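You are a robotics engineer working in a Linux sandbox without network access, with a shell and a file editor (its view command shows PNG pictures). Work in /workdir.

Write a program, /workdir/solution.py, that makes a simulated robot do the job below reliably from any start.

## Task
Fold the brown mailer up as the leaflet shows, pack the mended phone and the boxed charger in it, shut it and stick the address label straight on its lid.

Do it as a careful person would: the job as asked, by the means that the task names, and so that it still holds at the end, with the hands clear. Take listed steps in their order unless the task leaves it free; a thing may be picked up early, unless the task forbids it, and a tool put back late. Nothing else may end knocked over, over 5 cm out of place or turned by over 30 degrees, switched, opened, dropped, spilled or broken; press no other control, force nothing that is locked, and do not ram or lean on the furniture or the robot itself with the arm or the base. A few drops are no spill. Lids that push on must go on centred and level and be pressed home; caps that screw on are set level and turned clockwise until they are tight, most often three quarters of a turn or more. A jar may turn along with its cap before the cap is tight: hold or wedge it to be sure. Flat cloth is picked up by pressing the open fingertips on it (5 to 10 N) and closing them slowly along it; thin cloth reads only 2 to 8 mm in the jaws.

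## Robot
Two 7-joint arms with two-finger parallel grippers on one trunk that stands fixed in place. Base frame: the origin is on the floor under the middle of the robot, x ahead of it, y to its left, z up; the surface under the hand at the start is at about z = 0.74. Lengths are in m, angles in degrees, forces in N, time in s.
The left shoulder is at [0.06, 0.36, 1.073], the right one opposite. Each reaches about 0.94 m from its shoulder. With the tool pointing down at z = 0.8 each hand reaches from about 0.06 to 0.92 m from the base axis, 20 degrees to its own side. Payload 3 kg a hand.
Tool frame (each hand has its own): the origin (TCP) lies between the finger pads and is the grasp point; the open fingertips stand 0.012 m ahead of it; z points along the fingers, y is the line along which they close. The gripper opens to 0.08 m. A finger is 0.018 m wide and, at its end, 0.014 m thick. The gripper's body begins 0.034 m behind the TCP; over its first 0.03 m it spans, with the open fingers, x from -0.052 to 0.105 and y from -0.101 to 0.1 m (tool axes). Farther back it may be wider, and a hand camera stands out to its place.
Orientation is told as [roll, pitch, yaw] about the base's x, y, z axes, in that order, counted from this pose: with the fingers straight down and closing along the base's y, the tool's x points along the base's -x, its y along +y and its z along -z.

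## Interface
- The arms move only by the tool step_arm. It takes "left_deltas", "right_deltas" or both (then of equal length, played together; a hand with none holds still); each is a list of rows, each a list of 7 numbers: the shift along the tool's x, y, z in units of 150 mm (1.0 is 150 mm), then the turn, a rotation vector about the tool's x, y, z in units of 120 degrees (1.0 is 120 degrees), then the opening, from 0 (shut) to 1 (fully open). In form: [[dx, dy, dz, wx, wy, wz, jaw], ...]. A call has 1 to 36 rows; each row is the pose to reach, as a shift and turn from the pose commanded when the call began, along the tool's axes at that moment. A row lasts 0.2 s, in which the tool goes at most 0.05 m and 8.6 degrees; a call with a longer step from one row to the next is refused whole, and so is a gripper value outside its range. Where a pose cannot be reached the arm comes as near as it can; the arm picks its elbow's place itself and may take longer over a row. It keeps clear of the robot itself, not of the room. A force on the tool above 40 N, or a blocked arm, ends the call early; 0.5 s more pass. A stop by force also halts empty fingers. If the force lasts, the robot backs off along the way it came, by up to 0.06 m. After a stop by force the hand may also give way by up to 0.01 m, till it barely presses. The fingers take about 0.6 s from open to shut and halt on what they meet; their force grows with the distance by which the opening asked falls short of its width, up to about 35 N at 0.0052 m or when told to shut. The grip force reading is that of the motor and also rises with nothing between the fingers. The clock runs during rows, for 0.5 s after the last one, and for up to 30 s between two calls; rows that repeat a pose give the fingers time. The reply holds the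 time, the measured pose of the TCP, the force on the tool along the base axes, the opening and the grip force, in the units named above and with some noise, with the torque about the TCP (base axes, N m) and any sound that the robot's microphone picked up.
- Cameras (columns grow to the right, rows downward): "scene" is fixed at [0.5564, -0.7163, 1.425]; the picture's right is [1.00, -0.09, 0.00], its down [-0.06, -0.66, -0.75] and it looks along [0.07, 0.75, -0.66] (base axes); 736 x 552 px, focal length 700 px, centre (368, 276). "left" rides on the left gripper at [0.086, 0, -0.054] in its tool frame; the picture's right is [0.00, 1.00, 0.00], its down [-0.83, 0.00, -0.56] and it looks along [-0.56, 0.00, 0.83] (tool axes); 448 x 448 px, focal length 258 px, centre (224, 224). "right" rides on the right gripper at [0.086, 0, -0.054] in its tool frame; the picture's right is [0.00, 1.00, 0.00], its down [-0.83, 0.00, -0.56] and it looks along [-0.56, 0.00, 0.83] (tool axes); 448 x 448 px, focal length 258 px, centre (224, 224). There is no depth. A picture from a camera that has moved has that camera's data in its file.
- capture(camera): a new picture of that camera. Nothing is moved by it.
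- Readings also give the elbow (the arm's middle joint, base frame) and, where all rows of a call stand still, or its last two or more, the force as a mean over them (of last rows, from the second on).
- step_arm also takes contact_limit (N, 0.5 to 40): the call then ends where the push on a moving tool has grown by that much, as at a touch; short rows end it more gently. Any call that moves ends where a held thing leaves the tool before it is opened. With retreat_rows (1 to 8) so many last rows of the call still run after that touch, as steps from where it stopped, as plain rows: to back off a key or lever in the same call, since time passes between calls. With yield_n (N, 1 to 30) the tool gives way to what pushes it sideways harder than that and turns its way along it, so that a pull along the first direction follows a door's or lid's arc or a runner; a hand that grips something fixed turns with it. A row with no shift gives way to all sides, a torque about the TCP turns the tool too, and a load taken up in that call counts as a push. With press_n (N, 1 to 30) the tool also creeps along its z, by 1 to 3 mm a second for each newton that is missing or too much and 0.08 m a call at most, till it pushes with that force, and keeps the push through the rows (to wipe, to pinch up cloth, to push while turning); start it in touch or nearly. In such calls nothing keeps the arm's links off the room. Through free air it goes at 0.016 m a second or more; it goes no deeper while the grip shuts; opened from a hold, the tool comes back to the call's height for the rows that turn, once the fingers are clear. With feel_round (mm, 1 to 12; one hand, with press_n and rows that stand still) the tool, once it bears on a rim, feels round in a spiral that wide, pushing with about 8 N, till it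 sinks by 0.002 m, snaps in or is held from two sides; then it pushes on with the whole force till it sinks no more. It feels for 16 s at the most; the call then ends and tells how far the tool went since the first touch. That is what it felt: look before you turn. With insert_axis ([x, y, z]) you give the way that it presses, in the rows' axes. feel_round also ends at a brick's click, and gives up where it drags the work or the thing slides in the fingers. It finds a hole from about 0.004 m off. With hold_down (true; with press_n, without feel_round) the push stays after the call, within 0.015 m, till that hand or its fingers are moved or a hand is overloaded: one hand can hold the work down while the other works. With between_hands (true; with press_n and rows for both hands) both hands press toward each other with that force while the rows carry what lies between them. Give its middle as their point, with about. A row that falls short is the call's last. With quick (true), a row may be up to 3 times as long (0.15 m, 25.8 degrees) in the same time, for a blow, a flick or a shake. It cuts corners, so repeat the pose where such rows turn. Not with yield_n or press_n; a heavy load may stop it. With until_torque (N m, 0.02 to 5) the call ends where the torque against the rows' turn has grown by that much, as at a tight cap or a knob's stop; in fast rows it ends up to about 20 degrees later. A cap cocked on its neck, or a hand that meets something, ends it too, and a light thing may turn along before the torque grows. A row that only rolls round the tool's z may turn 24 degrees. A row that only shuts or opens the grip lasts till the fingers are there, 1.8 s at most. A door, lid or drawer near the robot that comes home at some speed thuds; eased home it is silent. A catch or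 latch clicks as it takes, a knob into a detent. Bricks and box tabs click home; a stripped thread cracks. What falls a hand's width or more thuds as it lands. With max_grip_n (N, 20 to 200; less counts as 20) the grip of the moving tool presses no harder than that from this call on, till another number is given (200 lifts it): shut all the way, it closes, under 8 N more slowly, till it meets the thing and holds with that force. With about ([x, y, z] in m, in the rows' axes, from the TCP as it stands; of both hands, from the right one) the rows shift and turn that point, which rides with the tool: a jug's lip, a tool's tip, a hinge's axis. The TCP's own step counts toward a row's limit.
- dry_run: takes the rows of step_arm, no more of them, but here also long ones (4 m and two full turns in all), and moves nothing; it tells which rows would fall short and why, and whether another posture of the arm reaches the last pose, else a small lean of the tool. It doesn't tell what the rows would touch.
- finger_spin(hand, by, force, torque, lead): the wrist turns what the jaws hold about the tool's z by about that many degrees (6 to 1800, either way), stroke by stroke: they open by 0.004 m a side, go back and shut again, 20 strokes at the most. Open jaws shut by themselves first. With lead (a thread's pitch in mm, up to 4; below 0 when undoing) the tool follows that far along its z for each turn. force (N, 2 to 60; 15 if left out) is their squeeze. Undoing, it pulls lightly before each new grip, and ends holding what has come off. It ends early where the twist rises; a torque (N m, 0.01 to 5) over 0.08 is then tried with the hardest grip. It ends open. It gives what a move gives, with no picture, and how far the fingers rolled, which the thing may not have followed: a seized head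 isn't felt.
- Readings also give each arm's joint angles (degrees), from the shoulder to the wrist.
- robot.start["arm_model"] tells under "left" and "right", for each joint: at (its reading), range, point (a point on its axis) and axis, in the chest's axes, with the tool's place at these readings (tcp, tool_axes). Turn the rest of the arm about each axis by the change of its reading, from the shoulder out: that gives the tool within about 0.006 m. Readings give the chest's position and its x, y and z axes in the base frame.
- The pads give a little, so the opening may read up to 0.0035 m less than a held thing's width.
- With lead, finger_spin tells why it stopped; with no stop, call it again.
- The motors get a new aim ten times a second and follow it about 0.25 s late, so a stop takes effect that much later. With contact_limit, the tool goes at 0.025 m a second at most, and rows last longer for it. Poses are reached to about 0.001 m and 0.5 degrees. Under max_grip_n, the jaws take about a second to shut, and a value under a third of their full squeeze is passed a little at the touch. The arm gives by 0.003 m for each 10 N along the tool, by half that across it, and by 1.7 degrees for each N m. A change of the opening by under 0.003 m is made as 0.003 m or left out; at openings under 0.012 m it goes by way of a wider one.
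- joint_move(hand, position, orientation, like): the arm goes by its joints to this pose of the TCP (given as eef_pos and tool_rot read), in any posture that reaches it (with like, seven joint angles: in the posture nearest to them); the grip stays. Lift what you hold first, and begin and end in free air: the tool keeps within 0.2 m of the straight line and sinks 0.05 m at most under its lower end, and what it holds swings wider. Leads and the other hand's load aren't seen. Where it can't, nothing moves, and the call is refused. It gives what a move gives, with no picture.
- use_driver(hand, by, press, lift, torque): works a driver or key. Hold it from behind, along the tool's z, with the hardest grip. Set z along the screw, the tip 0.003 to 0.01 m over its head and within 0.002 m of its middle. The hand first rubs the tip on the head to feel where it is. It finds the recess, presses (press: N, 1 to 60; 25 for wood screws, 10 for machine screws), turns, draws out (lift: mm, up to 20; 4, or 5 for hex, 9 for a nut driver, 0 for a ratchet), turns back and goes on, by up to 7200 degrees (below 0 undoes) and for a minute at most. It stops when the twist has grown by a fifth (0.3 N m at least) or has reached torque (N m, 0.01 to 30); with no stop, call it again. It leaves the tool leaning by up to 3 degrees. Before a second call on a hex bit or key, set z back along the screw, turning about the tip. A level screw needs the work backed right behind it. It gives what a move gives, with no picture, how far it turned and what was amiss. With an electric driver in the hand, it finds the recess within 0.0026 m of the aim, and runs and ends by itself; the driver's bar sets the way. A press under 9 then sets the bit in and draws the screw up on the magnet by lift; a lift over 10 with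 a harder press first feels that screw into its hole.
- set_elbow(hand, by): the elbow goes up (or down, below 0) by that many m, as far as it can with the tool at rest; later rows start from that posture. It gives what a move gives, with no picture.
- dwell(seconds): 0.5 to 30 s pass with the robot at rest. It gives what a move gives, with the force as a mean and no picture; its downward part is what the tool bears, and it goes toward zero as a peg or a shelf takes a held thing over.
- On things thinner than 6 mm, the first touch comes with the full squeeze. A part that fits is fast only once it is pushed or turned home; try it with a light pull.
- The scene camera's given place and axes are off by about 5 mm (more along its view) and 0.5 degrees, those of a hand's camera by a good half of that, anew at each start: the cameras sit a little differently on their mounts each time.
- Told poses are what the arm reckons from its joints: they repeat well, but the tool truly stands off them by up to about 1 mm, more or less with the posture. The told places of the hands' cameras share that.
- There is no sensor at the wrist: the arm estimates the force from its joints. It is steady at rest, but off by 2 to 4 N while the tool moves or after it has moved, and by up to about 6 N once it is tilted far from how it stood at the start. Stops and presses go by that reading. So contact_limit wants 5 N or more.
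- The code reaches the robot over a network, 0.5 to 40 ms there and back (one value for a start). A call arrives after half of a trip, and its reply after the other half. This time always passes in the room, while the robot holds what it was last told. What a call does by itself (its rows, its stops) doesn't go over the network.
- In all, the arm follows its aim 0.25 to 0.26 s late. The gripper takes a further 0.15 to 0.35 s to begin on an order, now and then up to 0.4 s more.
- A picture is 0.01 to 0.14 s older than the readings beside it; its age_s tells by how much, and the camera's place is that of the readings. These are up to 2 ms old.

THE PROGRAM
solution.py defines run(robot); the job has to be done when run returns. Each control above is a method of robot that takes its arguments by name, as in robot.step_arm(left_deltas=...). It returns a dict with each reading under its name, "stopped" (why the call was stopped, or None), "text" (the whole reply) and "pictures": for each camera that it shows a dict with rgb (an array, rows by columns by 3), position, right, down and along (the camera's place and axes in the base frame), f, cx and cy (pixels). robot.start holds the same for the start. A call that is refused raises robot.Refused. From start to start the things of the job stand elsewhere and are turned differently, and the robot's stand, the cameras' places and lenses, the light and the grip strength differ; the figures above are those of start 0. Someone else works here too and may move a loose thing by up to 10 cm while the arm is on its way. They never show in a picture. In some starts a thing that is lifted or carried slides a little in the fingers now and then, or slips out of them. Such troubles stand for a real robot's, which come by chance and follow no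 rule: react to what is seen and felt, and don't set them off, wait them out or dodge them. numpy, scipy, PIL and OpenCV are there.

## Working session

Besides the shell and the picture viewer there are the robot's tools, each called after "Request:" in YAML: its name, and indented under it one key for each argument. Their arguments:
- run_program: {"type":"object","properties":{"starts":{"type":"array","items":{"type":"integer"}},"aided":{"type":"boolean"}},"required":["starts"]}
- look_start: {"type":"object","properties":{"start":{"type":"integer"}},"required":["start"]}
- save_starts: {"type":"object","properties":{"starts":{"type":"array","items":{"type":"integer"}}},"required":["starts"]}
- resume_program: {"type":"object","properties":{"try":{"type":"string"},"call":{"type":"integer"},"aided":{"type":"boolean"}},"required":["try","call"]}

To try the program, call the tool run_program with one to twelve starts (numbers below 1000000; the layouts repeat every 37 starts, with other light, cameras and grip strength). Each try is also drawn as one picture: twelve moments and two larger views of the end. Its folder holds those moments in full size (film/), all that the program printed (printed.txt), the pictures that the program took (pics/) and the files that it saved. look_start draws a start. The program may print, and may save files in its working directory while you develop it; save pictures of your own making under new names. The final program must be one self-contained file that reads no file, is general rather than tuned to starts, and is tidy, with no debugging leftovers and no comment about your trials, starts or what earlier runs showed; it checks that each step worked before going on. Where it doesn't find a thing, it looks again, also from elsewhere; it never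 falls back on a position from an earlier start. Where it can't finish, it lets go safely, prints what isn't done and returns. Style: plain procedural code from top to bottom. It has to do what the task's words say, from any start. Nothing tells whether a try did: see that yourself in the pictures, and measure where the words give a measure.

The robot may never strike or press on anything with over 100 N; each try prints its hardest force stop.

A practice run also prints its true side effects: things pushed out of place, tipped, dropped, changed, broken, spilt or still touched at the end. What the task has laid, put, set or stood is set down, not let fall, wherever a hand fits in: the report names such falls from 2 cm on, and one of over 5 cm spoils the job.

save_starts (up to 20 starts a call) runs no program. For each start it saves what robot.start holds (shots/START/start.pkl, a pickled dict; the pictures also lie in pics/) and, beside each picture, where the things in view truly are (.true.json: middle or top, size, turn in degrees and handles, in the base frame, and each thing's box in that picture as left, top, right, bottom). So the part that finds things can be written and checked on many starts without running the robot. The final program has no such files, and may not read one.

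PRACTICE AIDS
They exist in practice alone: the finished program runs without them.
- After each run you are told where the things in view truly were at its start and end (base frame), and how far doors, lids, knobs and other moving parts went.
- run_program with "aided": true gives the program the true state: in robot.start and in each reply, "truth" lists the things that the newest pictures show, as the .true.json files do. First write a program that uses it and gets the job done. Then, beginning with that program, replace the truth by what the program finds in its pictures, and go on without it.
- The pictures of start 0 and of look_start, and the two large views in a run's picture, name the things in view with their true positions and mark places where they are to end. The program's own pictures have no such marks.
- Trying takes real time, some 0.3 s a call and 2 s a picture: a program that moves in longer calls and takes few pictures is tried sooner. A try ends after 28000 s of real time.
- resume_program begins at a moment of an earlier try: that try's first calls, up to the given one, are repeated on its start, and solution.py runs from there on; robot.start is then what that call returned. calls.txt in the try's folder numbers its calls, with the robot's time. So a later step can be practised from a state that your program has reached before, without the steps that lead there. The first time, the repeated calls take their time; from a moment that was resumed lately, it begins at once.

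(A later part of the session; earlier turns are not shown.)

```bash
cd /workdir && cat src/a_base.py src/b_motion.py
```

```text
"""Fold the mailer, pack the phone and the charger, shut the lid and stick the label on it.

Lengths are in mm and angles in degrees. The mailer's frame has its origin on the table under the
middle of the base, X along the base to the right, Y towards the lid and Z up.
"""
import itertools

import cv2
import numpy as np
from scipy.spatial.transform import Rotation

LEFT, RIGHT = -1, 1
NAME = {LEFT: 'left', RIGHT: 'right'}
DOWN = np.diag([-1., 1., -1.])
STAY = (None, None, None)
TABLE = 740.

robot = None
reading = {}    # the newest readings
aim = {}        # hand: place, rotation and opening that it was last told
mount = {}      # hand: shift and turn by which its camera sits off the told place
frame = {}      # origin and axes of the mailer
bend = {}       # panel: angle at its crease
locked = set()  # panels that can no longer move
places_of = {}  # name of a thing: its pose where it was last seen
room = {}       # the free space on the table, and the pose in which the mailer is folded


class Trouble(Exception):
    """A step did not work."""


# ---------------------------------------------------------------- geometry

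def vec(*values):
    return np.array(values, float)


def sin(degrees):
    return np.sin(np.radians(degrees))


def cos(degrees):
    return np.cos(np.radians(degrees))


def wrap(degrees, period=360):
    return (degrees + period / 2) % period - period / 2


def turn(axis, degrees):
    return cv2.Rodrigues(vec(*axis) * np.radians(degrees))[0]


def spin(degrees):
    return turn((0, 0, 1), degrees)


def block(*spans):
    return vec(*itertools.product(*spans))


def patch(xs, ys, z=0, step=12):
    """Points spread over a level rectangle."""
    return block(*[np.linspace(*span, 2 + int(abs(span[1] - span[0]) / step)) for span in (xs, ys)], [z])


def border(width, length, z=0, step=12):
    points = patch((-width / 2, width / 2), (-length / 2, length / 2), z, step)
    return points[(abs(points[:, 0]) == width / 2) | (abs(points[:, 1]) == length / 2)]


def placed(points, pose):
    """Points of a thing in the base frame, the thing standing on the table at (x, y, yaw)."""
    return np.asarray(points, float) @ spin(pose[2]).T + vec(pose[0], pose[1], TABLE)


def set_frame(pose):
    frame.update(pose=vec(*pose), origin=vec(pose[0], pose[1], TABLE), axes=spin(pose[2]))


def world(point):
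    return frame['origin'] + frame['axes'] @ np.asarray(point, float)


def local(point):
    return (point - frame['origin']) @ frame['axes']


def both_halves(half):
    return half + [(-x, y) for x, y in half[::-1]]


# panel: the panel that it hangs on, and its outline, which ends with the crease
PANELS = {'base': (None, both_halves([(91, -51.5), (91, 51.5)])),
          'front wall': ('base', both_halves([(-87.5, -51.5), (-87.5, -109.5)])),
          'back wall': ('base', both_halves([(87.5, 51.5), (87.5, 109.4)])),
          'lid': ('back wall', both_halves([(79.5, 109.4), (79.5, 209.1)])),
          'tuck': ('lid', both_halves([(74.5, 209.1), (74.5, 239), (68.6, 253), (54.5, 259)]))}
for half in NAME:
    for panel, parent, outline in (
            ('front ear', 'front wall', [(87.5, -107), (110, -106), (135, -90), (135, -54), (87.5, -54)]),
            ('back ear', 'back wall', [(87.5, 54), (135, 54), (135, 90), (110, 106), (87.5, 107)]),
            ('outer wall', 'base', [(91, -52), (149, -52), (149, 52), (91, 52)]),
            ('wall top', ('outer wall', half), [(149, -48), (155.6, -48), (155.6, 48), (149, 48)]),
            ('inner wall', ('wall top', half), [(155.6, -48), (211.5, -45.5), (211.5, 45.5), (155.6, 48)]),
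            ('wing', 'lid', [(79.5, 111), (100, 120), (117, 138), (128, 153), (128, 183), (79.5, 202)])):
        PANELS[panel, half] = parent, [(half * x, y) for x, y in outline[::half]]


def mailer_solids(angles):
    """Corners of each panel, 3 mm thick, in the mailer's frame."""
    motions, solids = {None: (np.eye(3), np.zeros(3))}, []
    for panel, (parent, outline) in PANELS.items():
        rotation, shift = motions[parent]
        pivot, axis = vec(*outline[0], 1.5), vec(*outline[0], 0) - vec(*outline[-1], 0)
        fold = turn(axis / np.linalg.norm(axis), angles.get(panel, 0))
        rotation, shift = motions[panel] = rotation @ fold, shift + rotation @ (pivot - fold @ pivot)
        solids.append(vec(*[(x, y, z) for z in (0, 3) for x, y in outline]) @ rotation.T + shift)
    return solids


# ---------------------------------------------------------------- moving the hands

def measured(hand):
    rotation = Rotation.from_euler('xyz', reading[NAME[hand] + '_tool_rot'], degrees=True).as_matrix() @ DOWN
    return vec(*reading[NAME[hand] + '_eef_pos']) * 1000, rotation


def gap(hand):
    return reading[NAME[hand] + '_finger_gap'] * 1000


def check(condition, complaint):
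    if not condition:
        raise Trouble(complaint)


def rows_along(hand, way, step, swing):
    """Poses from the present aim through the waypoints (place, rotation, opening; None keeps one)."""
    place, rotation, opening = aim[hand]
    rows = []
    for point in way:
        to, to_rotation, opening = [old if new is None else new for old, new in zip((place, rotation, opening), point)]
        axis = Rotation.from_matrix(rotation.T @ to_rotation).as_rotvec(degrees=True)
        count = max(1, int(np.ceil(max(np.linalg.norm(to - place) / step, np.linalg.norm(axis) / swing) - 1e-6)))
        rows += [(place + share * (to - place), rotation @ turn(axis, share), opening) for share in np.arange(1, count + 1) / count]
        place, rotation = to, to_rotation
    return rows


def move(ways, step=40., swing=8., **options):
    """Play waypoints for one or both hands. Tells whether a touch that was asked for ended the move."""
    paths = {hand: rows_along(hand, way, step, swing) for hand, way in ways.items()}
    length = max(map(len, paths.values()))
    for first in range(0, length, 36):
        deltas, last = {}, {}
        for hand, path in paths.items():
            place, rotation, _ = aim[hand]
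            rows = (path + path[-1:] * length)[first:min(first + 36, length)]
            last[hand] = rows[-1]
            deltas[NAME[hand] + '_deltas'] = [
                np.r_[rotation.T @ (to - place) / 150, Rotation.from_matrix(rotation.T @ to_rotation).as_rotvec(degrees=True) / 120,
                      np.clip(opening / 80, 0, 1)].tolist() for to, to_rotation, opening in rows]
        reading.update(robot.step_arm(**deltas, **options))
        stopped = reading['stopped'] or ('out of reach' in reading['text'] and 'a pose is out of reach')
        for hand, pose in last.items():
            aim[hand] = (*measured(hand), pose[2]) if stopped or 'press_n' in options else pose
        if stopped:
            check('as much as was asked' in stopped, stopped)
            return True
    return False


def go(hand, *way, **options):
    return move({hand: way}, **options)


def at(side, point, camera, lean=(0, 0), finger=(0, 0), opening=0, back=0):
    """Hand pose that puts a point of the fingertips at a point of the mailer's frame.

    All is told for the right side and mirrored for the left. camera: bearing of the hand's camera;
    lean: how far the wrist leans from upright, and its bearing; finger: the tip's point (tool x, y);
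    back: how far the hand is drawn back along its fingers.
    """
    mirror = np.diag([side, 1., 1.])
    rotation = turn((-sin(lean[1]), cos(lean[1]), 0), lean[0]) @ spin(camera - 180) @ DOWN
    place = vec(*point) - rotation @ vec(*finger, 12 + back)
    return world(mirror @ place), frame['axes'] @ mirror @ rotation @ np.diag([1., side, 1.]), opening


def raised(pose, by):
    return pose[0] + vec(0, 0, by), pose[1], pose[2]


def jaws(hand, opening):
    go(hand, (None, None, opening), STAY)


def let_go(hand, opening=40):
    jaws(hand, opening)
    go(hand, raised(aim[hand], 50))


def touch_down(hand, depth, limit=6):
    """Lower the hand slowly till it meets something, and tell how far it went."""
    start = aim[hand][0][2]
    check(go(hand, raised(aim[hand], -depth), step=1., contact_limit=limit), 'the hand met nothing')
    return start - aim[hand][0][2]


def downward(hand):
    return (aim[hand][1].T @ vec(0, 0, -1)).tolist()


def hold_down(hand, newtons):
    go(hand, *[STAY] * 5, press_n=newtons, hold_down=True, insert_axis=downward(hand))


def outward(hand, bearing):
    """A bearing of the base frame as a hand sees it: 0 is to its own side, -90 is towards the robot."""
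    return wrap(hand * bearing + 90)


def cross(hand, place, rotation):
    """Swing the arm to a pose in free air, its elbow out and away from the other arm. Tells whether it could."""
    camera = outward(hand, np.degrees(np.arctan2(rotation[1, 0], rotation[0, 0])))
    posture = [-70, 55, 75, 140, -80, 60, float(np.clip(-35 - camera, -200, 110))]
    angles = Rotation.from_matrix(rotation @ DOWN).as_euler('xyz', degrees=True)
    try:
        reading.update(robot.joint_move(hand=NAME[hand], position=(place / 1000).tolist(), orientation=angles.tolist(), like=posture))
    except robot.Refused:
        return False
    aim[hand] = (*measured(hand), aim[hand][2])
    check(not reading['stopped'], reading['stopped'])
    return True


def rise(hand, height):
    if aim[hand][0][2] < TABLE + height - 15:
        go(hand, raised(aim[hand], TABLE + height - aim[hand][0][2]))
        aim[hand] = (*measured(hand), aim[hand][2])


def travel(hand, pose, height=160):
    """Rise, cross over at a safe height above the table, and sink to the pose."""
    rise(hand, height)
    drop = max(0, TABLE + height - pose[0][2])
    above = raised(pose, drop)
    if cross(hand, *above[:2]) and not drop and abs(aim[hand][2] - pose[2]) < 1:
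        return
    go(hand, above, STAY, *[raised(pose, by) for by in (30, 16, 7, 2) if by < drop], pose)
```

```bash
cd /workdir && cat src/c_vision.py src/d_find.py
```

```text
# ---------------------------------------------------------------- pictures

def robot_solids():
    """Rough shapes of both hands and forearms in the base frame."""
    solids = []
    for hand in NAME:
        place, rotation = measured(hand)
        parts = [block((-32, 32), (-103, 103), (-36, -100)), block((-54, 0), (-20, 20), (-40, -80))]
        for side in NAME:
            inner = gap(hand) / 2
            parts.append(np.r_[block((-10, 10), side * (inner + vec(-1, 15)), (13, -7)),
                               block((-11, 11), side * (inner + vec(4, 26)), (-23, -36))])
        parts += [block((20, 110), (-20, 20), (-40, -100)), block((-60, 60), (-60, 90), (-100, -260))]
        solids += [part @ rotation.T + place for part in parts]
        bulk = block(*[(-70, 70)] * 3)
        solids.append(np.r_[bulk + place - 210 * rotation[:, 2], bulk + vec(*reading[NAME[hand] + '_elbow']) * 1000])
    return solids


def project(view, points, offset=None):
    """Pixels of points; offset is the camera's place on its mount, if not the known one."""
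    offset = mount[view['hand']] if offset is None else offset
    seen = ((points - view['position']) @ view['axes'] - offset[:3]) @ turn(offset[3:], 1)
    return view['centre'] + view['f'] * seen[..., :2] / np.maximum(seen[..., 2:], 10)


def cover(view, outlines):
    mask = np.zeros(view['logs'].shape[:2], np.uint8)
    for pixels in outlines:
        cv2.fillConvexPoly(mask, cv2.convexHull(np.int32(pixels * 16)), 1, shift=4)
    return mask


def sample(image, pixels, outside=0):
    spots = np.float32(pixels).reshape(-1, pixels.shape[-2], 2)
    values = [cv2.remap(image, spots[row:row + 30000], None, cv2.INTER_LINEAR, borderValue=outside)
              for row in range(0, len(spots), 30000)]
    return np.concatenate(values).reshape(pixels.shape[:-1] + image.shape[2:])


def make_view(hand, picture):
    view = dict(hand=hand, position=vec(*picture['position']) * 1000, f=picture['f'],
                centre=vec(picture['cx'], picture['cy']) - .5,
                axes=np.column_stack([picture['right'], picture['down'], picture['along']]),
                logs=np.log(cv2.GaussianBlur(np.float32(picture['rgb']), (0, 0), .8) + 6))
    solids = robot_solids()
    own = solids[:4] if hand == LEFT else solids[7:11]
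    other = solids[7:] if hand == LEFT else solids[:7]
    ahead = [solid for solid in own + other if ((solid - view['position']) @ view['axes'][:, 2] > 10).any()]
    view['hidden'] = cv2.dilate(cover(view, [project(view, solid) for solid in ahead]), np.ones((13, 13), np.uint8))
    return view


def look(hand):
    return make_view(hand, robot.capture(camera=NAME[hand])['pictures'][NAME[hand]])


BROWN, GREEN, BLUE = (1, -.3, -.7), (-1, 1.3, -.3), (-.7, -.3, 1)
BRIGHT, DARK = (0, 0, 1), (-.5, 0, 0)


def tint(view, colour):
    """How strongly each pixel has a colour. Ratios of the channels keep shadows out of it."""
    return view['logs'] @ np.float32(colour)


def edge_offsets(view, image, outlines, reach):
    """Find the picture's edges near the rim of a set of convex outlines.

    Gives for each sampled point of the rim: the two corners that it lies between, its share of the
    way, the outward normal, how far out the edge lies and how strong it is.
    """
    pixels, mask = np.concatenate(outlines), cover(view, outlines)
    points, first = [], 0
    for outline in outlines:
        hull = first + cv2.convexHull(np.float32(outline), returnPoints=False).ravel()
        for a, b in zip(hull, np.roll(hull, -1)):
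            length = min(np.linalg.norm(pixels[b] - pixels[a]), 600)
            points += [(a, b, step / length) for step in np.arange(3, length - 2, 4)]
        first += len(outline)
    a, b, share = vec(*points).reshape(-1, 3).T
    a, b = a.astype(int), b.astype(int)
    along = pixels[b] - pixels[a]
    normal = along[:, ::-1] * (1, -1) / np.linalg.norm(along, axis=1, keepdims=True)
    steps = np.arange(-reach - 2, reach + 2.1, .5)
    lines = (pixels[a] + share[:, None] * along)[:, None] + steps[:, None] * normal[:, None]
    keep = ~sample(mask, lines[:, (steps >= 2) & (steps <= 5)]).any(1) & ~sample(view['hidden'], lines, 1).any(1)
    profile = sample(image, lines)[keep]
    drop = (profile[:, :-6] + profile[:, 1:-5] + profile[:, 2:-4] - profile[:, 4:-2] - profile[:, 5:-1] - profile[:, 6:]) / 3
    best = np.argmax(drop[:, 1:-1] * (1 - .5 * (steps[4:-4] / reach) ** 2), 1) + 1
    before, peak, after = (drop[np.arange(len(best)), best + shift] for shift in (-1, 0, 1))
    offset = steps[best + 3] + np.clip(.25 * (after - before) / np.maximum(2 * peak - before - after, 1e-6), -.5, .5)
    return a[keep], b[keep], share[keep], normal[keep], offset, peak


def fit(views, colour, outlines_of, guess, spread, reaches=(10, 7, 5, 3, 3, 3)):
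    """Adjust a model's values till its outline lies on the edges of the things of that colour.

    outlines_of(values) gives the outlines in each view. Tells the values and the share of the rim that was found.
    """
    values, images = vec(*guess), [tint(view, colour) for view in views]
    for reach in reaches:
        outlines = outlines_of(values)
        nudged = [outlines_of(values + nudge) for nudge in np.eye(len(values)) * .05]
        slopes, offsets, strengths = [], [], []
        for index, view in enumerate(views):
            a, b, share, normal, offset, strength = edge_offsets(view, images[index], outlines[index], reach)
            moves = (np.stack([np.concatenate(other[index]) for other in nudged]) - np.concatenate(outlines[index])) / .05
            slopes.append(((moves[:, a] + share[:, None] * (moves[:, b] - moves[:, a])) * normal).sum(2).T)
            offsets.append(offset)
            strengths.append(strength)
        slopes, offsets, strengths = map(np.concatenate, (slopes, offsets, strengths))
        if len(offsets) < 12:
            return values, 0.
        trust, step = np.clip(strengths / .05 - .5, 0, 1), np.zeros(len(values))
        for _ in range(6):
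            weights = .25 * trust / (1 + ((offsets - slopes @ step) / (reach / 4)) ** 2) ** 2
            step = np.linalg.solve(slopes.T * weights @ slopes + np.diag(1 / vec(*spread) ** 2),
                                   slopes.T @ (weights * offsets) + (guess - values) / vec(*spread) ** 2)
        values += step
    return values, np.mean((trust > .3) & (abs(offsets - slopes @ step) < 1.5))


def search(views, marks, around, span, step, yaws):
    """The pose near a place at which a thing's marks show best, and how well they show.

    Each mark is (points of the thing, colour, weight). Points that no view shows count as nothing.
    """
    layers = []
    for points, colour, weight in marks:
        images = [tint(view, colour) for view in views]
        layers.append([np.dstack([np.clip(image - np.percentile(image[view['hidden'] == 0], 35), 0, .5), image * 0 + 1])
                       * np.float32(1 - view['hidden'])[..., None] for view, image in zip(views, images)])
    for _ in range(2):
        places = block(*[middle + np.arange(-(reach // step), reach // step + 1) * step for middle, reach in zip(around, span)], [0])
        scores = np.zeros((len(yaws), len(places)))
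        for (points, _, weight), images in zip(marks, layers):
            for index, yaw in enumerate(yaws):
                spots = places[:, None] + placed(points, (0, 0, yaw))
                sums = sum(sample(image, project(view, spots)) for view, image in zip(views, images))
                scores[index] += weight * (sums[..., 0] / np.maximum(sums[..., 1], 1)).mean(1)
        yaw, place = np.unravel_index(scores.argmax(), scores.shape)
        pose = vec(*places[place, :2], yaws[yaw])
        around, span, step = pose, (1.5 * step, 1.5 * step), step / 4
        yaws = pose[2] + (yaws[1] - yaws[0]) * np.linspace(-1, 1, 9)
    return pose, scores.max()


# ---------------------------------------------------------------- finding things

PHONE = dict(name='phone', size=(49, 116, 17), colour=GREEN, least=.2,
             marks=[(border(42, 106, 17), GREEN, 1), (border(84, 150), GREEN, -.5), (border(84, 150), BLUE, -1)])
CHARGER = dict(name='charger', size=(52, 74, 19), colour=BLUE, least=.42,
               marks=[(patch((-21, 21), (20, 33), 19), BLUE, 1), (patch((-21, 21), (-32, 10), 19), BLUE, .7),
                      (border(44, 66, 19), BRIGHT, .4), (border(80, 102), BLUE, -1), (border(80, 102), BRIGHT, -.3)])
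LABEL = dict(name='label', size=(58, 76, 75), colour=BRIGHT, least=.72,
             marks=[(border(52, 70, 75), BRIGHT, 1), (patch((-50, 50), (46, 96), 75, 20), DARK, .5),
                    (block((-50, -36, 36, 50), (2, 15, 30), [75]), DARK, .5)])
MAT = dict(name='mat', least=.1, marks=[(border(158, 278, 12, 25), BLUE, 1), (border(194, 314, 0, 25), BLUE, -1)])
BENCH = (600, 0), (290, 540)


def find(views, thing, around, span):
    """Pose of a thing that lies within a span of a place, or None."""
    pose, score = search(views, thing['marks'], around, span, 8, np.arange(0, 360, 15))
    if score < thing['least']:
        return None
    if 'size' not in thing:
        return pose
    width, length, height = thing['size']
    solid = block((-width / 2, width / 2), (-length / 2, length / 2), (height if thing is LABEL else 0, height))
    return fit(views, thing['colour'], lambda values: [[project(view, placed(solid, values))] for view in views],
               pose, (4, 4, 4), (4, 3, 3))[0]


def search_mailer(views, around, span, yaws):
    rng = np.random.default_rng(0)
    corners = [solid[rng.integers(len(solid), size=(int(np.ptp(solid, axis=0).sum() / 14), 3))] for solid in mailer_solids(bend)]
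    points = np.concatenate(corners).mean(1)
    return search(views, [(points, BROWN, 1)], around, span, 16, yaws)[0]


def calibrate(views):
    """Find the flat mailer and, from the several views of it, how the cameras sit on their mounts."""
    def outlines(values):
        solids = [placed(solid, values) for solid in mailer_solids(bend)]
        return [[project(view, solid, values[3:9] if view['hand'] == LEFT else values[9:]) for solid in solids] for view in views]
    values, found = fit(views, BROWN, outlines, np.r_[frame['pose'], np.zeros(12)], [30, 30, 10] + [3, 3, 3, .35, .35, .35] * 2)
    if found > .7:
        set_frame(values[:3])
        mount.update({LEFT: values[3:9], RIGHT: values[9:]})
    return found > .7


def fit_mailer(views, pose):
    """Pose of the mailer and angles of its loose panels, and the share of its rim that the views show."""
    loose = [panel for panel in bend if panel not in locked]
    def outlines(values):
        solids = [placed(solid, values) for solid in mailer_solids({**bend, **dict(zip(loose, values[3:]))})]
        return [[project(view, solid) for solid in solids] for view in views]
    values, found = fit(views, BROWN, outlines, [*pose, *map(bend.get, loose)], [10, 10, 5] + [5] * len(loose))
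    return values[:3], dict(zip(loose, values[3:])), found


def search_bend(views, pose, panel):
    """The angle of a panel with which the mailer covers the brown in the views best."""
    angles = np.arange(-120 if panel == 'lid' else -40, 141, 5)
    scores = -abs(angles - bend[panel]) / 20
    for view in views:
        def covered(angle):
            solids = mailer_solids({**bend, panel: angle})
            return cover(view, [project(view, placed(solid, pose)) for solid in solids])
        image, clear, mask = tint(view, BROWN), view['hidden'] == 0, covered(bend[panel])
        ring = cv2.dilate(mask, np.ones((31, 31), np.uint8)) - mask
        if (mask * clear).any() and (ring * clear).any():
            middle = (np.median(image[clear & (mask > 0)]) + np.median(image[clear & (ring > 0)])) / 2
            image = np.clip(image - middle, -.1, .1) * clear
            scores += [(image * covered(angle)).sum() for angle in angles]
    return float(angles[scores.argmax()])


def measure_mailer(views, changed=()):
    """Bring the mailer's frame and angles up to date. Tells whether the views showed it well."""
    pose, angles, found = fit_mailer(views, frame['pose'])
    if found < .6:
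        again = fit_mailer(views, search_mailer(views, pose, (128, 128), pose[2] + np.arange(-50, 51, 10)))
        pose, angles, found = max((pose, angles, found), again, key=lambda result: result[2])
    if changed:
        for panel in changed:
            bend[panel] = search_bend(views, pose, panel)
        pose, angles, found = fit_mailer(views, pose)
    if found > .5:
        set_frame(pose)
        bend.update(angles)
    return found > .5


# ---------------------------------------------------------------- room on the table

CELL, CORNER = 4, vec(200, -640)
GRID = np.dstack(np.meshgrid(CORNER[0] + CELL * np.arange(210), CORNER[1] + CELL * np.arange(320), [TABLE], indexing='ij'))


def shade(solids):
    """The cells of the table under some convex solids."""
    mask = np.zeros(GRID.shape[:2], np.uint8)
    for solid in solids:
        cv2.fillConvexPoly(mask, cv2.convexHull(np.int32((solid[:, 1::-1] - CORNER[::-1]) / CELL * 16)), 1, shift=4)
    return mask


def distance_from(mask):
    """For each cell, how far it lies outside of the masked ones."""
    return CELL * (cv2.distanceTransform(1 - mask, cv2.DIST_L2, 5) - cv2.distanceTransform(mask, cv2.DIST_L2, 5))


def crowding(distances, points, places, yaw, margin):
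    """For each place of a thing, how badly its points intrude on the margin round obstacles."""
    spots = np.asarray(places, float)[:, None, :2] + placed(points, (0, 0, yaw))[:, :2]
    return (np.maximum(margin - sample(distances, (spots - CORNER)[..., ::-1] / CELL, -99), 0) ** 2).sum(1)


def body(thing, pose, margin=0):
    width, length, height = thing['size']
    return placed(block((-width / 2 - margin, width / 2 + margin), (-length / 2 - margin, length / 2 + margin), (0, height)), pose)


def map_table(views, mat):
    """Note the table's front edge, and the cells taken by the mat, the feeder and the stands at the back."""
    feeder = placed(block((-62, 62), (-18, 106), (0, 75)), places_of['label'])
    low = [] if mat is None else [placed(block((-85, 85), (-145, 145), (0, 14)), mat)]
    known = [feeder, *low, *[body(thing, places_of[thing['name']]) for thing in (PHONE, CHARGER, LABEL)]]
    known += [placed(solid, frame['pose']) for solid in mailer_solids(bend)]
    lines = seen = rim = 0
    for view in views:
        pixels = project(view, GRID)
        unclear = view['hidden'] | cv2.dilate(cover(view, [project(view, solid) for solid in known]), np.ones((13, 13), np.uint8))
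        clear = sample(unclear, pixels, 1) == 0
        sharp = abs(cv2.GaussianBlur(view['logs'], (0, 0), 1) - cv2.GaussianBlur(view['logs'], (0, 0), 2.5)).max(2)
        lines += clear * cv2.dilate(np.uint8(sample(sharp, pixels) > .03), np.ones((3, 3), np.uint8))
        seen += clear
        brown = sample(tint(view, BROWN), pixels)
        rim += (clear * np.clip(2 * brown - np.roll(brown, 3, 0) - np.roll(brown, -3, 0), -.2, .2)).sum(1)
    edge = rim[:100].argmax()
    lines[:edge + 80] = 0
    _, labels, stats, _ = cv2.connectedComponentsWithStats(np.uint8(lines > seen / 2))
    stands = np.uint8((labels > 0) & (stats[:, 2:4].max(1) > 10)[labels])
    room.update(edge=GRID[edge, 0, 0] - 6, tall=np.maximum.accumulate(stands) | shade([feeder]), low=shade(low))


def rims(*rectangles):
    """Points on the rims of rectangles (left, right, front, back)."""
    return np.concatenate([border(x1 - x0, y1 - y0, 0, 20) + ((x0 + x1) / 2, (y0 + y1) / 2, 0) for x0, x1, y0, y1 in rectangles])


# what the flat mailer and the hands sweep while it is folded: near the table, and below the feeder's top
LOW_SWEEP = [(-242, 242, -56, 56), (-260, -190, -165, -56), (-140, 140, -145, -56), (-172, 172, 56, 107),
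             (-128, 128, 107, 190), (-75, 75, 190, 252)]
HIGH_SWEEP = [(-264, 264, -160, 120), (264, 344, -20, 20), (-344, -264, -75, -35), (-215, 215, 120, 205)]
PIVOT = vec(0, 45, 0)


def plan_work_pose():
    """Where the mailer, with its front to the robot, has room to be folded and is within easy reach."""
    floor, tall = distance_from(room['low'] | room['tall']), distance_from(room['tall'])
    places, options = block(np.arange(490, 700, 5), np.arange(-160, 161, 5)), []
    for yaw in range(-106, -73, 4):
        support = places[:, 0] + placed([(30, -138, 0)], (0, 0, yaw))[0, 0] - room['edge']
        costs = (crowding(floor, rims(*LOW_SWEEP), places, yaw, 20) + crowding(tall, rims(*HIGH_SWEEP), places, yaw, 20)
                 + 30 * np.minimum(support, 0) ** 2 + (yaw + 90) ** 2 + (places[:, 0] - 490) / 2 + (places[:, 1] + 20) ** 2 / 100)
        options.append((costs.min(), *places[costs.argmin()], yaw))
    return vec(*min(options)[1:])


def first_ear_sweep(side, camera):
    """Where the hands come down to fold a back ear: near the table, and below the feeder's top."""
    reach = sorted((73 + 110 * sin(camera), 73 - 55 * sin(camera)))
    return [rims(*rectangles) * (side, 1, 1) for rectangles in (
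        [(130, 175, 60, 86), (-245, -120, -48, 48)],
        [(-50, 260, 40, 106), (30, 180, *reach), (-245, -160, -22, 22), (-170, -90, -104, 104)])]


def plan_first_ear():
    """The hand, the back ear and the bearing of the hand's camera that suit the mailer as it lies."""
    floor, tall = distance_from(room['low'] | room['tall']), distance_from(room['tall'])
    place, yaw, options = [frame['pose']], frame['pose'][2], []
    for hand, side, camera in itertools.product(NAME, NAME, (-90, 90)):
        low, high = first_ear_sweep(side, camera)
        ear, pinned = world((side * 150, 73, 0)), world((-side * 128, 0, 0))
        cost = crowding(floor, low, place, yaw, 8)[0] + crowding(tall, high, place, yaw, 12)[0]
        cost += 30 * sum(min(point[0] - room['edge'] - margin, 0) ** 2 for point, margin in ((ear, 5), (pinned, 33 * abs(sin(yaw - 90)))))
        cost += max(150 - hand * (pinned[1] - ear[1]), 0) ** 2 / 50 + abs(outward(hand, yaw + camera) + 30)
        options.append((cost + 10 * (hand == LEFT), hand, side, camera))
    return min(options)[1:]


def slide_poses(start, goal):
    """Poses of the mailer on its way: first shifted, then turned about its middle."""
    begin, end, swing = placed(PIVOT, start), placed(PIVOT, goal), wrap(goal[2] - start[2])
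    middle = end - vec(min(abs(swing) / 4, 15), 0, 0)
    way = [(begin + share * (middle - begin), start[2]) for share in np.linspace(0, 1, 5)]
    way += [(middle, start[2] + share * swing) for share in np.linspace(0, 1, 2 + int(abs(swing) / 10))[1:]] + [(end, start[2] + swing)]
    return [vec(*(pivot - spin(yaw) @ PIVOT)[:2], yaw) for pivot, yaw in way]


def grip_bearing(yaw):
    """Bearing of the left hand's camera when it holds a thing across its width."""
    return wrap(yaw - 45, 180) + 135


def needed_cells():
    """The cells that must be clear of loose things for the mailer to be brought to its place and folded."""
    solids = [placed(solid, pose) for pose in slide_poses(frame['pose'], room['goal']) for solid in mailer_solids({})]
    solids += [placed(rims(rectangle), room['goal']) for rectangle in LOW_SWEEP]
    return shade(solids + [placed(block(plan_first_ear()[1] * vec(130, 175), (60, 86), [0]), frame['pose'])])


def plan_parking(thing):
    """A pose of the thing that is out of the way and where the left hand can take it again; None if it has one."""
    (width, length, _), pose = thing['size'], places_of[thing['name']]
    others = [body(other, places_of[other['name']]) for other in (PHONE, CHARGER) if other is not thing]
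    taken = np.maximum.accumulate(room['low'], 1) | room['tall'] | shade(others)
    around, beside = distance_from(taken | needed_cells()), distance_from(taken)
    above = distance_from(room['tall'] | shade([placed(block((-110, 110), (-55, 170), [0]), room['goal'])]))
    def costs(places, bearing):
        outline, hand = rims((-length / 2, length / 2, -width / 2, width / 2)), rims((-52, 104, -20, 20), (-28, 28, -100, 100))
        front = places[:, 0] + placed(outline, (0, 0, bearing))[:, 0].min() - room['edge']
        reach = np.hypot(places[:, 0] - 60, places[:, 1] - 360)
        return (crowding(around, outline, places, bearing, 12) + crowding(beside, rims((-9, 9, -46, 46)), places, bearing, 4)
                + crowding(above, hand, places, bearing, 0) + 9 * np.minimum(front - 5, 0) ** 2 + np.maximum(abs(reach - 565) - 220, 0) ** 2)
    bearing = grip_bearing(pose[2])
    if costs(vec(pose), bearing)[0] < 40:
        return None
    places, options = block(np.arange(330, 900, 6), np.arange(0, 460, 6)), []
    for to in range(50, 225, 10):
        total = costs(places, to) + np.linalg.norm(places - pose[:2], axis=1) / 20 + abs(to - bearing) / 20
        options.append((total.min(), *places[total.argmin()], pose[2] + to - bearing))
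    return vec(*min(options)[1:])
```

```bash
cd /workdir && cat src/e_look.py src/f_fold.py
```

```text
# ---------------------------------------------------------------- looking

def point_camera(hand, eye, target, bearing, height=160):
    """Bring a hand's camera to the eye, with the target above the open fingers; bearing: of the camera from the hand."""
    along = (target - eye) / np.linalg.norm(target - eye)
    right = np.cross(along, vec(cos(bearing), sin(bearing), 0))
    right /= np.linalg.norm(right)
    rotation = np.column_stack([np.cross(right, along), right, along]) @ turn((0, 1, 0), 20)
    travel(hand, (eye - rotation @ vec(86, 0, -54), rotation, 80), height)


def overlook(hand, shift=0, height=160):
    point_camera(hand, vec(590 + shift, -385 * hand, 1190), vec(590 + shift, -305 * hand, TABLE), -90 * hand, height)


def overview(shift=0):
    for hand in NAME:
        overlook(hand, shift, 240)
    return [look(hand) for hand in NAME]


def locate(thing):
    """Search the whole table for a thing."""
    for shift in (0, 90, -90):
        pose = find(overview(shift), thing, *BENCH)
        if pose is not None:
            places_of[thing['name']] = pose
            return
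    raise Trouble(f'the {thing["name"]} is nowhere to be seen')


def watch(hand, height=160, eye=(-90, 215, 340), target=(-15, 95, 20), bearing=-122):
    """Turn a hand's camera on the mailer from the hand's own side."""
    middle, side = world((0, 30, 0)), vec(1, -hand, 1)
    point_camera(hand, middle + side * eye, middle + side * target, hand * bearing, height)


def inspect(changed=(), height=160):
    """Take both hands off the mailer and measure it."""
    for hand in NAME:
        rise(hand, height)
    for hand in NAME:
        watch(hand, height)
    views = [look(hand) for hand in NAME]
    if not measure_mailer(views, changed):
        views = overview()
        check(measure_mailer(views, changed), 'the mailer is not seen')
        for hand in NAME:
            watch(hand)
    return views


def verify(expected, within=15, height=160):
    """Check that panels have come to rest at about these angles."""
    bend.update(expected)
    inspect(expected, height)
    for panel, angle in expected.items():
        check(abs(bend[panel] - angle) < within, f'{panel} rests at {bend[panel]:.0f} degrees')


def confirm(hand):
    """Check with a watching hand that the mailer still lies where the other hand has just taken hold of it."""
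    before = frame['pose']
    measure_mailer([look(hand)])
    check(np.all(abs(frame['pose'] - before) < (8, 8, 5)), 'the mailer has moved')


def survey():
    """Find all things, calibrate the cameras on the flat mailer, and choose where to fold it."""
    mount.update({hand: np.zeros(6) for hand in NAME})
    views = overview()
    set_frame(search_mailer(views, (600, 0), (260, 360), np.arange(0, 360, 10)))
    set_frame(fit_mailer(views, frame['pose'])[0])
    for hand in NAME:
        watch(hand, eye=(-110, 130, 320), target=(0, 90, 0), bearing=-175)
        views.append(look(hand))
        watch(hand)
        views.append(look(hand))
    check(calibrate(views), 'the flat mailer is not seen')
    for thing in (PHONE, CHARGER, LABEL):
        places_of[thing['name']] = find(views[:2], thing, *BENCH)
        if places_of[thing['name']] is None:
            locate(thing)
    map_table(views, find(views[:2], MAT, *BENCH))
    room['goal'] = plan_work_pose()


# ---------------------------------------------------------------- the phone and the charger

def holding_thing(thing, pose, bite, lift=0, opening=0):
    """The left hand's pose when its fingertips reach that far down the sides of a thing."""
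    return vec(*pose[:2], TABLE + thing['size'][2] - bite + 12 + lift), spin(grip_bearing(pose[2]) - 180) @ DOWN, opening


def check_hold(thing):
    check(abs(gap(LEFT) - thing['size'][0]) < 4, f'the {thing["name"]} is not in the fingers')


def take(thing, bite):
    """Look at a thing from close by, and lift it across its width with the left hand."""
    name, opening = thing['name'], thing['size'][0] + 15
    for _ in range(4):
        expected = places_of[name]
        travel(LEFT, holding_thing(thing, expected, bite, 70, 80), 200)
        pose = find([look(LEFT)], thing, expected, (40, 40))
        if pose is None:
            locate(thing)
            continue
        places_of[name] = pose
        if np.linalg.norm(pose[:2] - expected[:2]) < 12 and abs(wrap(pose[2] - expected[2], 180)) < 10:
            break
    else:
        raise Trouble(f'the {name} is not where it seemed to be')
    pose = vec(*pose[:2], expected[2] + wrap(pose[2] - expected[2], 180))
    rotation = spin(pose[2] - expected[2]) @ aim[LEFT][1]
    grip = holding_thing(thing, pose, bite)[0], rotation, opening
    go(LEFT, raised(grip, 45), raised(grip, 22), STAY, STAY, step=20)
    check(not go(LEFT, grip, step=4, contact_limit=10), f'a finger met something beside the {name}')
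    jaws(LEFT, 0)
    check_hold(thing)
    go(LEFT, raised(aim[LEFT], 30), step=15)
    check_hold(thing)


def set_down(thing, drop, opening):
    """Lower the held thing by about that much till it rests, and let go of it."""
    check_hold(thing)
    go(LEFT, raised(aim[LEFT], 14 - drop), step=8)
    short = 14 - touch_down(LEFT, 22, 5)
    jaws(LEFT, opening)
    go(LEFT, raised(aim[LEFT], 100), step=15)
    return short


def park(thing):
    """Move a thing out of the mailer's way, if it is in it."""
    if plan_parking(thing) is None:
        return
    overlook(RIGHT)
    take(thing, 9)
    to = plan_parking(thing)
    if to is not None:
        place, rotation, _ = holding_thing(thing, to, 9, 30)
        middle = (aim[LEFT][0] + place) / 2
        go(LEFT, (middle, None, 0), (middle, rotation, 0), (place, rotation, 0), STAY, step=20)
        places_of[thing['name']] = to
    set_down(thing, 30, thing['size'][0] + 12)


def clear_the_way():
    for _ in range(3):
        if all(plan_parking(thing) is None for thing in (PHONE, CHARGER)):
            break
        before = dict(places_of)
        for thing in (PHONE, CHARGER):
            park(thing)
        planned = dict(places_of)
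        for thing in (PHONE, CHARGER):
            locate(thing)
        if all(np.linalg.norm(places_of[name][:2] - planned[name][:2]) < 8 for name in before):
            break
    inspect()


def pack(thing, camera, bite, floor, opening):
    """Carry a thing low over the table to the box and set it down on what lies that high in it."""
    overlook(RIGHT, height=240)
    take(thing, bite)
    tip = thing['size'][2] - bite
    beside = at(LEFT, (215, -8, 30 + tip), camera)
    go(LEFT, (beside[0], None, 0), beside, step=25)
    measure_mailer([look(RIGHT)])
    check_hold(thing)
    go(LEFT, at(LEFT, (185, -8, 74 + tip), camera), at(LEFT, (0, -8, 74 + tip), camera), at(LEFT, (0, 0, 74 + tip), camera), STAY, step=25)
    places_of[thing['name']] = vec(*frame['pose'][:2], frame['pose'][2] + 90 + camera)
    short = set_down(thing, 74 - floor, opening)
    views = inspect(height=240)
    check(abs(short) < 6, f'the {thing["name"]} does not lie flat in the box')


# ---------------------------------------------------------------- folding the tray

def pin(hand, pose, newtons=22):
    """Press the fingertips on the mailer and keep them there."""
    travel(hand, raised(pose, 6))
    touch_down(hand, 14, 8)
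    hold_down(hand, newtons)
    confirm(-hand)


def pin_side(hand, side, x=128, lean=15):
    pin(hand, at(side, (x, 0, 3), 0, (lean, 0), (9, 0), 66))


def pin_wall_top(side, y=-30, lean=20):
    pin(side, at(side, (88, y, 62), -90, (lean, -90), (9, 46.5), 80), 22)


def feel_table(hand, pusher, out):
    """Bring a fingertip down just short of the table, and tell that height."""
    travel(hand, pusher(out, 8))
    floor = 8.6 - touch_down(hand, 14)
    check(abs(floor) < 3.5, 'something lies beside the mailer')
    go(hand, pusher(out, floor))
    return floor


def kink(hand, pusher, length, floor, bite=3):
    """Break the crease of a flat panel by the friction of a fingertip on its free edge.

    pusher(out, z) is the hand's pose with the fingertip that far out from the crease and at that height.
    """
    go(hand, pusher(length + 6, floor))
    go(hand, pusher(length - bite, floor), step=3)
    go(hand, *[pusher((length - bite) * cos(a), floor + (length - bite) * sin(a)) for a in range(6, 61, 6)])
    go(hand, pusher(length + 12, length * .8), pusher(length + 12, floor + 14), step=15)


def stand_up(hand, panel, pusher, length, run_up=9):
    floor = feel_table(hand, pusher, length + run_up)
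    if bend.get(panel, 0) < 18:
        kink(hand, pusher, length, floor)
    go(hand, pusher(length + 8, floor + 4),
       *[pusher(length * cos(a) + 1.5 * sin(a), floor + max(4, length * sin(a) - 14)) for a in range(18, 91, 6)], step=15)


def fold_back_ear(hand, side, camera=-90):
    """Fold a back ear flat, so that it springs back to upright."""
    def pusher(out, z):
        return at(side, (87.5 + out, 73, z), camera, finger=(0, -13 * sin(camera)))
    pin_side(-hand, -side)
    stand_up(hand, ('back ear', side), pusher, 47.5)
    go(hand, *[pusher(37 * cos(a), 3 + 37 * sin(a)) for a in range(110, 151, 10)], pusher(-45.5, 14), pusher(-47.5, 6))
    go(hand, pusher(-37, 30), pusher(-12, 60), pusher(12, 70))
    verify({('back ear', side): 88}, 14)


def fold_first_ear():
    hand, room['handle'], camera = plan_first_ear()
    fold_back_ear(hand, room['handle'], camera)


def fold_second_ear():
    fold_back_ear(-room['handle'], -room['handle'])


def slide_mailer():
    """Drag the mailer by its upright ear to where it is to be folded."""
    for _ in range(4):
        start = frame['pose']
        if np.linalg.norm(start[:2] - room['goal'][:2]) < 5 and abs(wrap(start[2] - room['goal'][2])) < 2.5:
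            return
        poses = [pose for pose in slide_poses(start, room['goal']) if abs(pose[2] - start[2]) < 115]
        hand = LEFT if np.mean([placed((room['handle'] * 87.5, 76, 0), pose)[1] for pose in poses]) > 0 else RIGHT
        camera = min((-90, 90), key=lambda camera: abs(outward(hand, (start[2] + poses[-1][2]) / 2 + camera) + 15))
        overlook(-hand)
        travel(hand, at(room['handle'], (87.5, 76, 16), camera, opening=40))
        jaws(hand, 0)
        check(gap(hand) > 1, 'the ear is not in the fingers')
        way = []
        for pose in poses:
            set_frame(pose)
            way.append(at(room['handle'], (87.5, 76, 18), camera))
        go(hand, *way, raised(way[-1], -2), step=20, swing=6)
        let_go(hand, 30)
        inspect()
    raise Trouble('the mailer does not slide to its place')


def before_front_wall(out, z):
    return at(RIGHT, (30, -51.5 - out, z), 0, finger=(0, -13))


def kink_front_wall():
    pin(LEFT, at(LEFT, (38, 55, 3), 0, (22, 0), (9, 0), 80), 25)
    kink(RIGHT, before_front_wall, 58, feel_table(RIGHT, before_front_wall, 67), bite=4)
    verify({'front wall': 35}, 20)


def fold_front_wall():
    """Press the front wall over as far as it goes, so that it springs back to upright."""
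    def on_wall(angle, radius, drop=0):
        return before_front_wall(radius * cos(angle) + 1.5 * sin(angle), 1.5 + radius * sin(angle) - 1.5 * cos(angle) - drop)
    pin(LEFT, at(LEFT, (38, 112, 3), 0, (22, 0), (9, 0), 80), 25)
    travel(RIGHT, on_wall(18, 70, 12))
    go(RIGHT, *[on_wall(a, 56, 10) for a in range(25, 91, 5)], *[on_wall(a, 53, (a - 95) / 15) for a in range(95, 141, 5)])
    level = aim[RIGHT][0][2]
    go(RIGHT, *[raised(on_wall(a, 53), level - on_wall(a, 53)[0][2]) for a in np.linspace(140, 160, 14)], *[STAY] * 20,
       press_n=30, hold_down=True)
    go(RIGHT, *[on_wall(a, 50) for a in range(140, 59, -10)])
    bend.update({('front ear', side): -38 for side in NAME})
    verify({'front wall': 94}, 14)


def fold_front_ear(side):
    """Sweep a front ear round and squeeze it against the front wall, while the other hand grips that wall."""
    def finger_at(x, y, opening=80, z=27):
        return at(side, (x, y, z), 0, finger=(0, -opening / 2 - 6.5), opening=opening)
    def around(angle):
        return finger_at(87.5 + 35 * cos(angle), -56 + 35 * sin(angle), np.interp(angle, (-40, 20), (10, 56)), np.interp(angle, (-45, 20), (21, 27)))
    travel(-side, at(-side, (58, -55, 38), 0, (12, -30), opening=50))
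    jaws(-side, 0)
    check(gap(-side) > 1, 'the front wall is not in the fingers')
    hold_down(-side, 20)
    bend['front wall'] = 84
    confirm(side)
    travel(side, around(-85))
    go(side, *[around(a) for a in range(-75, 116, 10)], *[finger_at(73, -24, opening) for opening in (48, 40, 30, 30)])
    go(side, *[finger_at(x, opening - 52.5, opening) for x, opening in ((68, 26), (63, 21), (59, 16), (57, 12), (56, 8), *[(56, 6)] * 4)])
    go(side, *[finger_at(56, opening - 56, opening) for opening in (14, 24, 36, 50, 60, 60)], raised(finger_at(56, 4, 60), 60))
    let_go(-side)
    verify({('front ear', side): 96}, 18)


def on_back_ear(angle, press=0):
    """The left hand's pose with its inner fingertip on the slanted edge of the left back ear, the back wall at that angle."""
    out, up = 37 - .56 * press, 45.6 - .83 * press
    point = (87.5, 51.5 + up * cos(angle) - out * sin(angle), 1.5 + up * sin(angle) + out * cos(angle))
    return at(LEFT, point, -90, (np.interp(angle, (0, 90), (12, 28)), -90), (9, 46.5), 80)


def push_back_wall(angle, last):
    """Bear on the left back ear and follow it round till the back wall stands."""
    offset = aim[LEFT][0][2] - on_back_ear(angle)[0][2]
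    go(LEFT, *[raised(on_back_ear(a), offset) for a in np.linspace(angle, last, 16)], press_n=15, insert_axis=downward(LEFT))
    hold_down(LEFT, 18)


def hold_back_wall(last=95):
    angle = bend['back wall']
    travel(LEFT, on_back_ear(angle, -10))
    touch_down(LEFT, 25, 5)
    push_back_wall(angle, last)


def raise_back_wall():
    pin_side(RIGHT, RIGHT, 140, 22)
    if bend.get('back wall', 0) < 20:
        travel(LEFT, on_back_ear(0, -8))
        go(LEFT, on_back_ear(0, 2), step=3)
        go(LEFT, *[on_back_ear(a, 2) for a in range(5, 56, 5)])
        push_back_wall(52, 99)
    else:
        hold_back_wall(99)
    reading.update(robot.dwell(seconds=3))
    go(LEFT, *[on_back_ear(a, -4 - (90 - a) / 4) for a in range(90, 39, -10)])
    verify({'back wall': 50}, 16, 200)


def beside_box(side, x, z, lean=0):
    """Pose that pushes a side panel inward. The left hand leans forward, clear of the lid, which is upright by then."""
    if side == RIGHT:
        return at(side, (x, 0, z), 0, (lean, 0), (-9, 0), 70)
    return at(side, (x, -41, z), 0, (np.hypot(lean, 20), np.degrees(np.arctan2(-20, lean))), (-9, 13))


def pin_opposite(side):
    if side == RIGHT:
        pin_side(LEFT, LEFT)
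    else:
        pin_wall_top(RIGHT)


def fold_inner_wall(side):
    """Fold an inner wall flat on its outer wall, so that it springs back to upright."""
    def pusher(out, z, lean=0):
        return beside_box(side, 155.6 + out, z, lean)
    pin_opposite(side)
    stand_up(side, ('inner wall', side), pusher, 56)
    go(side, *[pusher(42 * cos(a), 3 + 42 * sin(a), (a - 90) / 3.5) for a in range(100, 161, 10)], pusher(-35.6, 18, 21))
    touch_down(side, 10, 8)
    hold_down(side, 30)
    reading.update(robot.dwell(seconds=3))
    bend['wall top', side] = 10
    verify({('inner wall', side): 95}, 22)


def raise_outer_wall(side):
    def pusher(out, z):
        return beside_box(side, 91 + out, z)
    pin_opposite(side)
    stand_up(side, ('outer wall', side), pusher, 66, run_up=48)
    go(side, *[STAY] * 8)
    go(side, pusher(59, 40), pusher(84, 40), step=10)
    verify({('outer wall', side): 50}, 20)


def roll_side(side, y=-12):
    """Stand the outer wall up with one finger and turn the inner wall down over the ears with the other."""
    def clamp(x, z, lean, opening):
        return at(side, (x, y, z), -90, (lean, 0), (0, -opening / 2), opening)
    def on_inner(angle, height):
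        crease = vec(np.interp(angle, (235, 270), (90, 84.5)), np.interp(angle, (235, 270), (66, 62)))
        span = vec(93, height) - crease - 35 * vec(cos(angle), sin(angle)) - 1.5 * vec(sin(angle), -cos(angle))
        return clamp(93, height, np.degrees(np.arctan2(-span[1], span[0])), np.hypot(*span))
    travel(side, clamp(162, 62, 35, 80))
    go(side, clamp(140, 28, 35, 80), clamp(120, 36, 35, 80), clamp(93, 45, 35, 80), step=8)
    go(side, *[clamp(93, 45, 35, opening) for opening in (70, 60, 52, 52)], *[on_inner(*p) for p in np.linspace((185, 45), (230, 35), 10)])
    if side == RIGHT:
        go(LEFT, *[STAY] * 8, press_n=7, insert_axis=downward(LEFT))
        go(LEFT, (aim[LEFT][0] + frame['axes'] @ vec(0, 45.6, 37) * np.radians(5), None, None), STAY, step=1)
    go(side, *[on_inner(*p) for p in np.linspace((230, 35), (268, 27), 9)], at(side, (88, y, 27), -90, opening=7), STAY)
    jaws(side, 11)
    go(side, raised(aim[side], -7))


def press_tab_home(side):
    """Squeeze the double wall and bear down on it till its tab clicks into the slot."""
    for opening, newtons in ((11, 20), (0, 10), (10, 30)) * 3:
        go(side, *[(None, None, opening)] * 10, press_n=newtons, hold_down=True)
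        if 'click' in reading['text']:
            return True
    return False


def lock_side(side):
    if side == RIGHT:
        hold_back_wall()
        bend['back wall'] = 92
        confirm(RIGHT)
        travel(RIGHT, at(RIGHT, (50, -52.6, 38), 0, (12, -10), opening=40))
        jaws(RIGHT, 0)
        let_go(RIGHT)
    else:
        pin_wall_top(RIGHT)
    roll_side(side)
    clicked = press_tab_home(side)
    let_go(side, 30)
    check(clicked, 'the tab did not click')
    fixed = {'front wall': 89, 'back wall': 89, **{(panel, side): 90 for panel in ('front ear', 'back ear', 'outer wall', 'wall top', 'inner wall')}}
    bend.update(fixed, lid=bend.get('lid', 0))
    locked.update(fixed)
    inspect()
```

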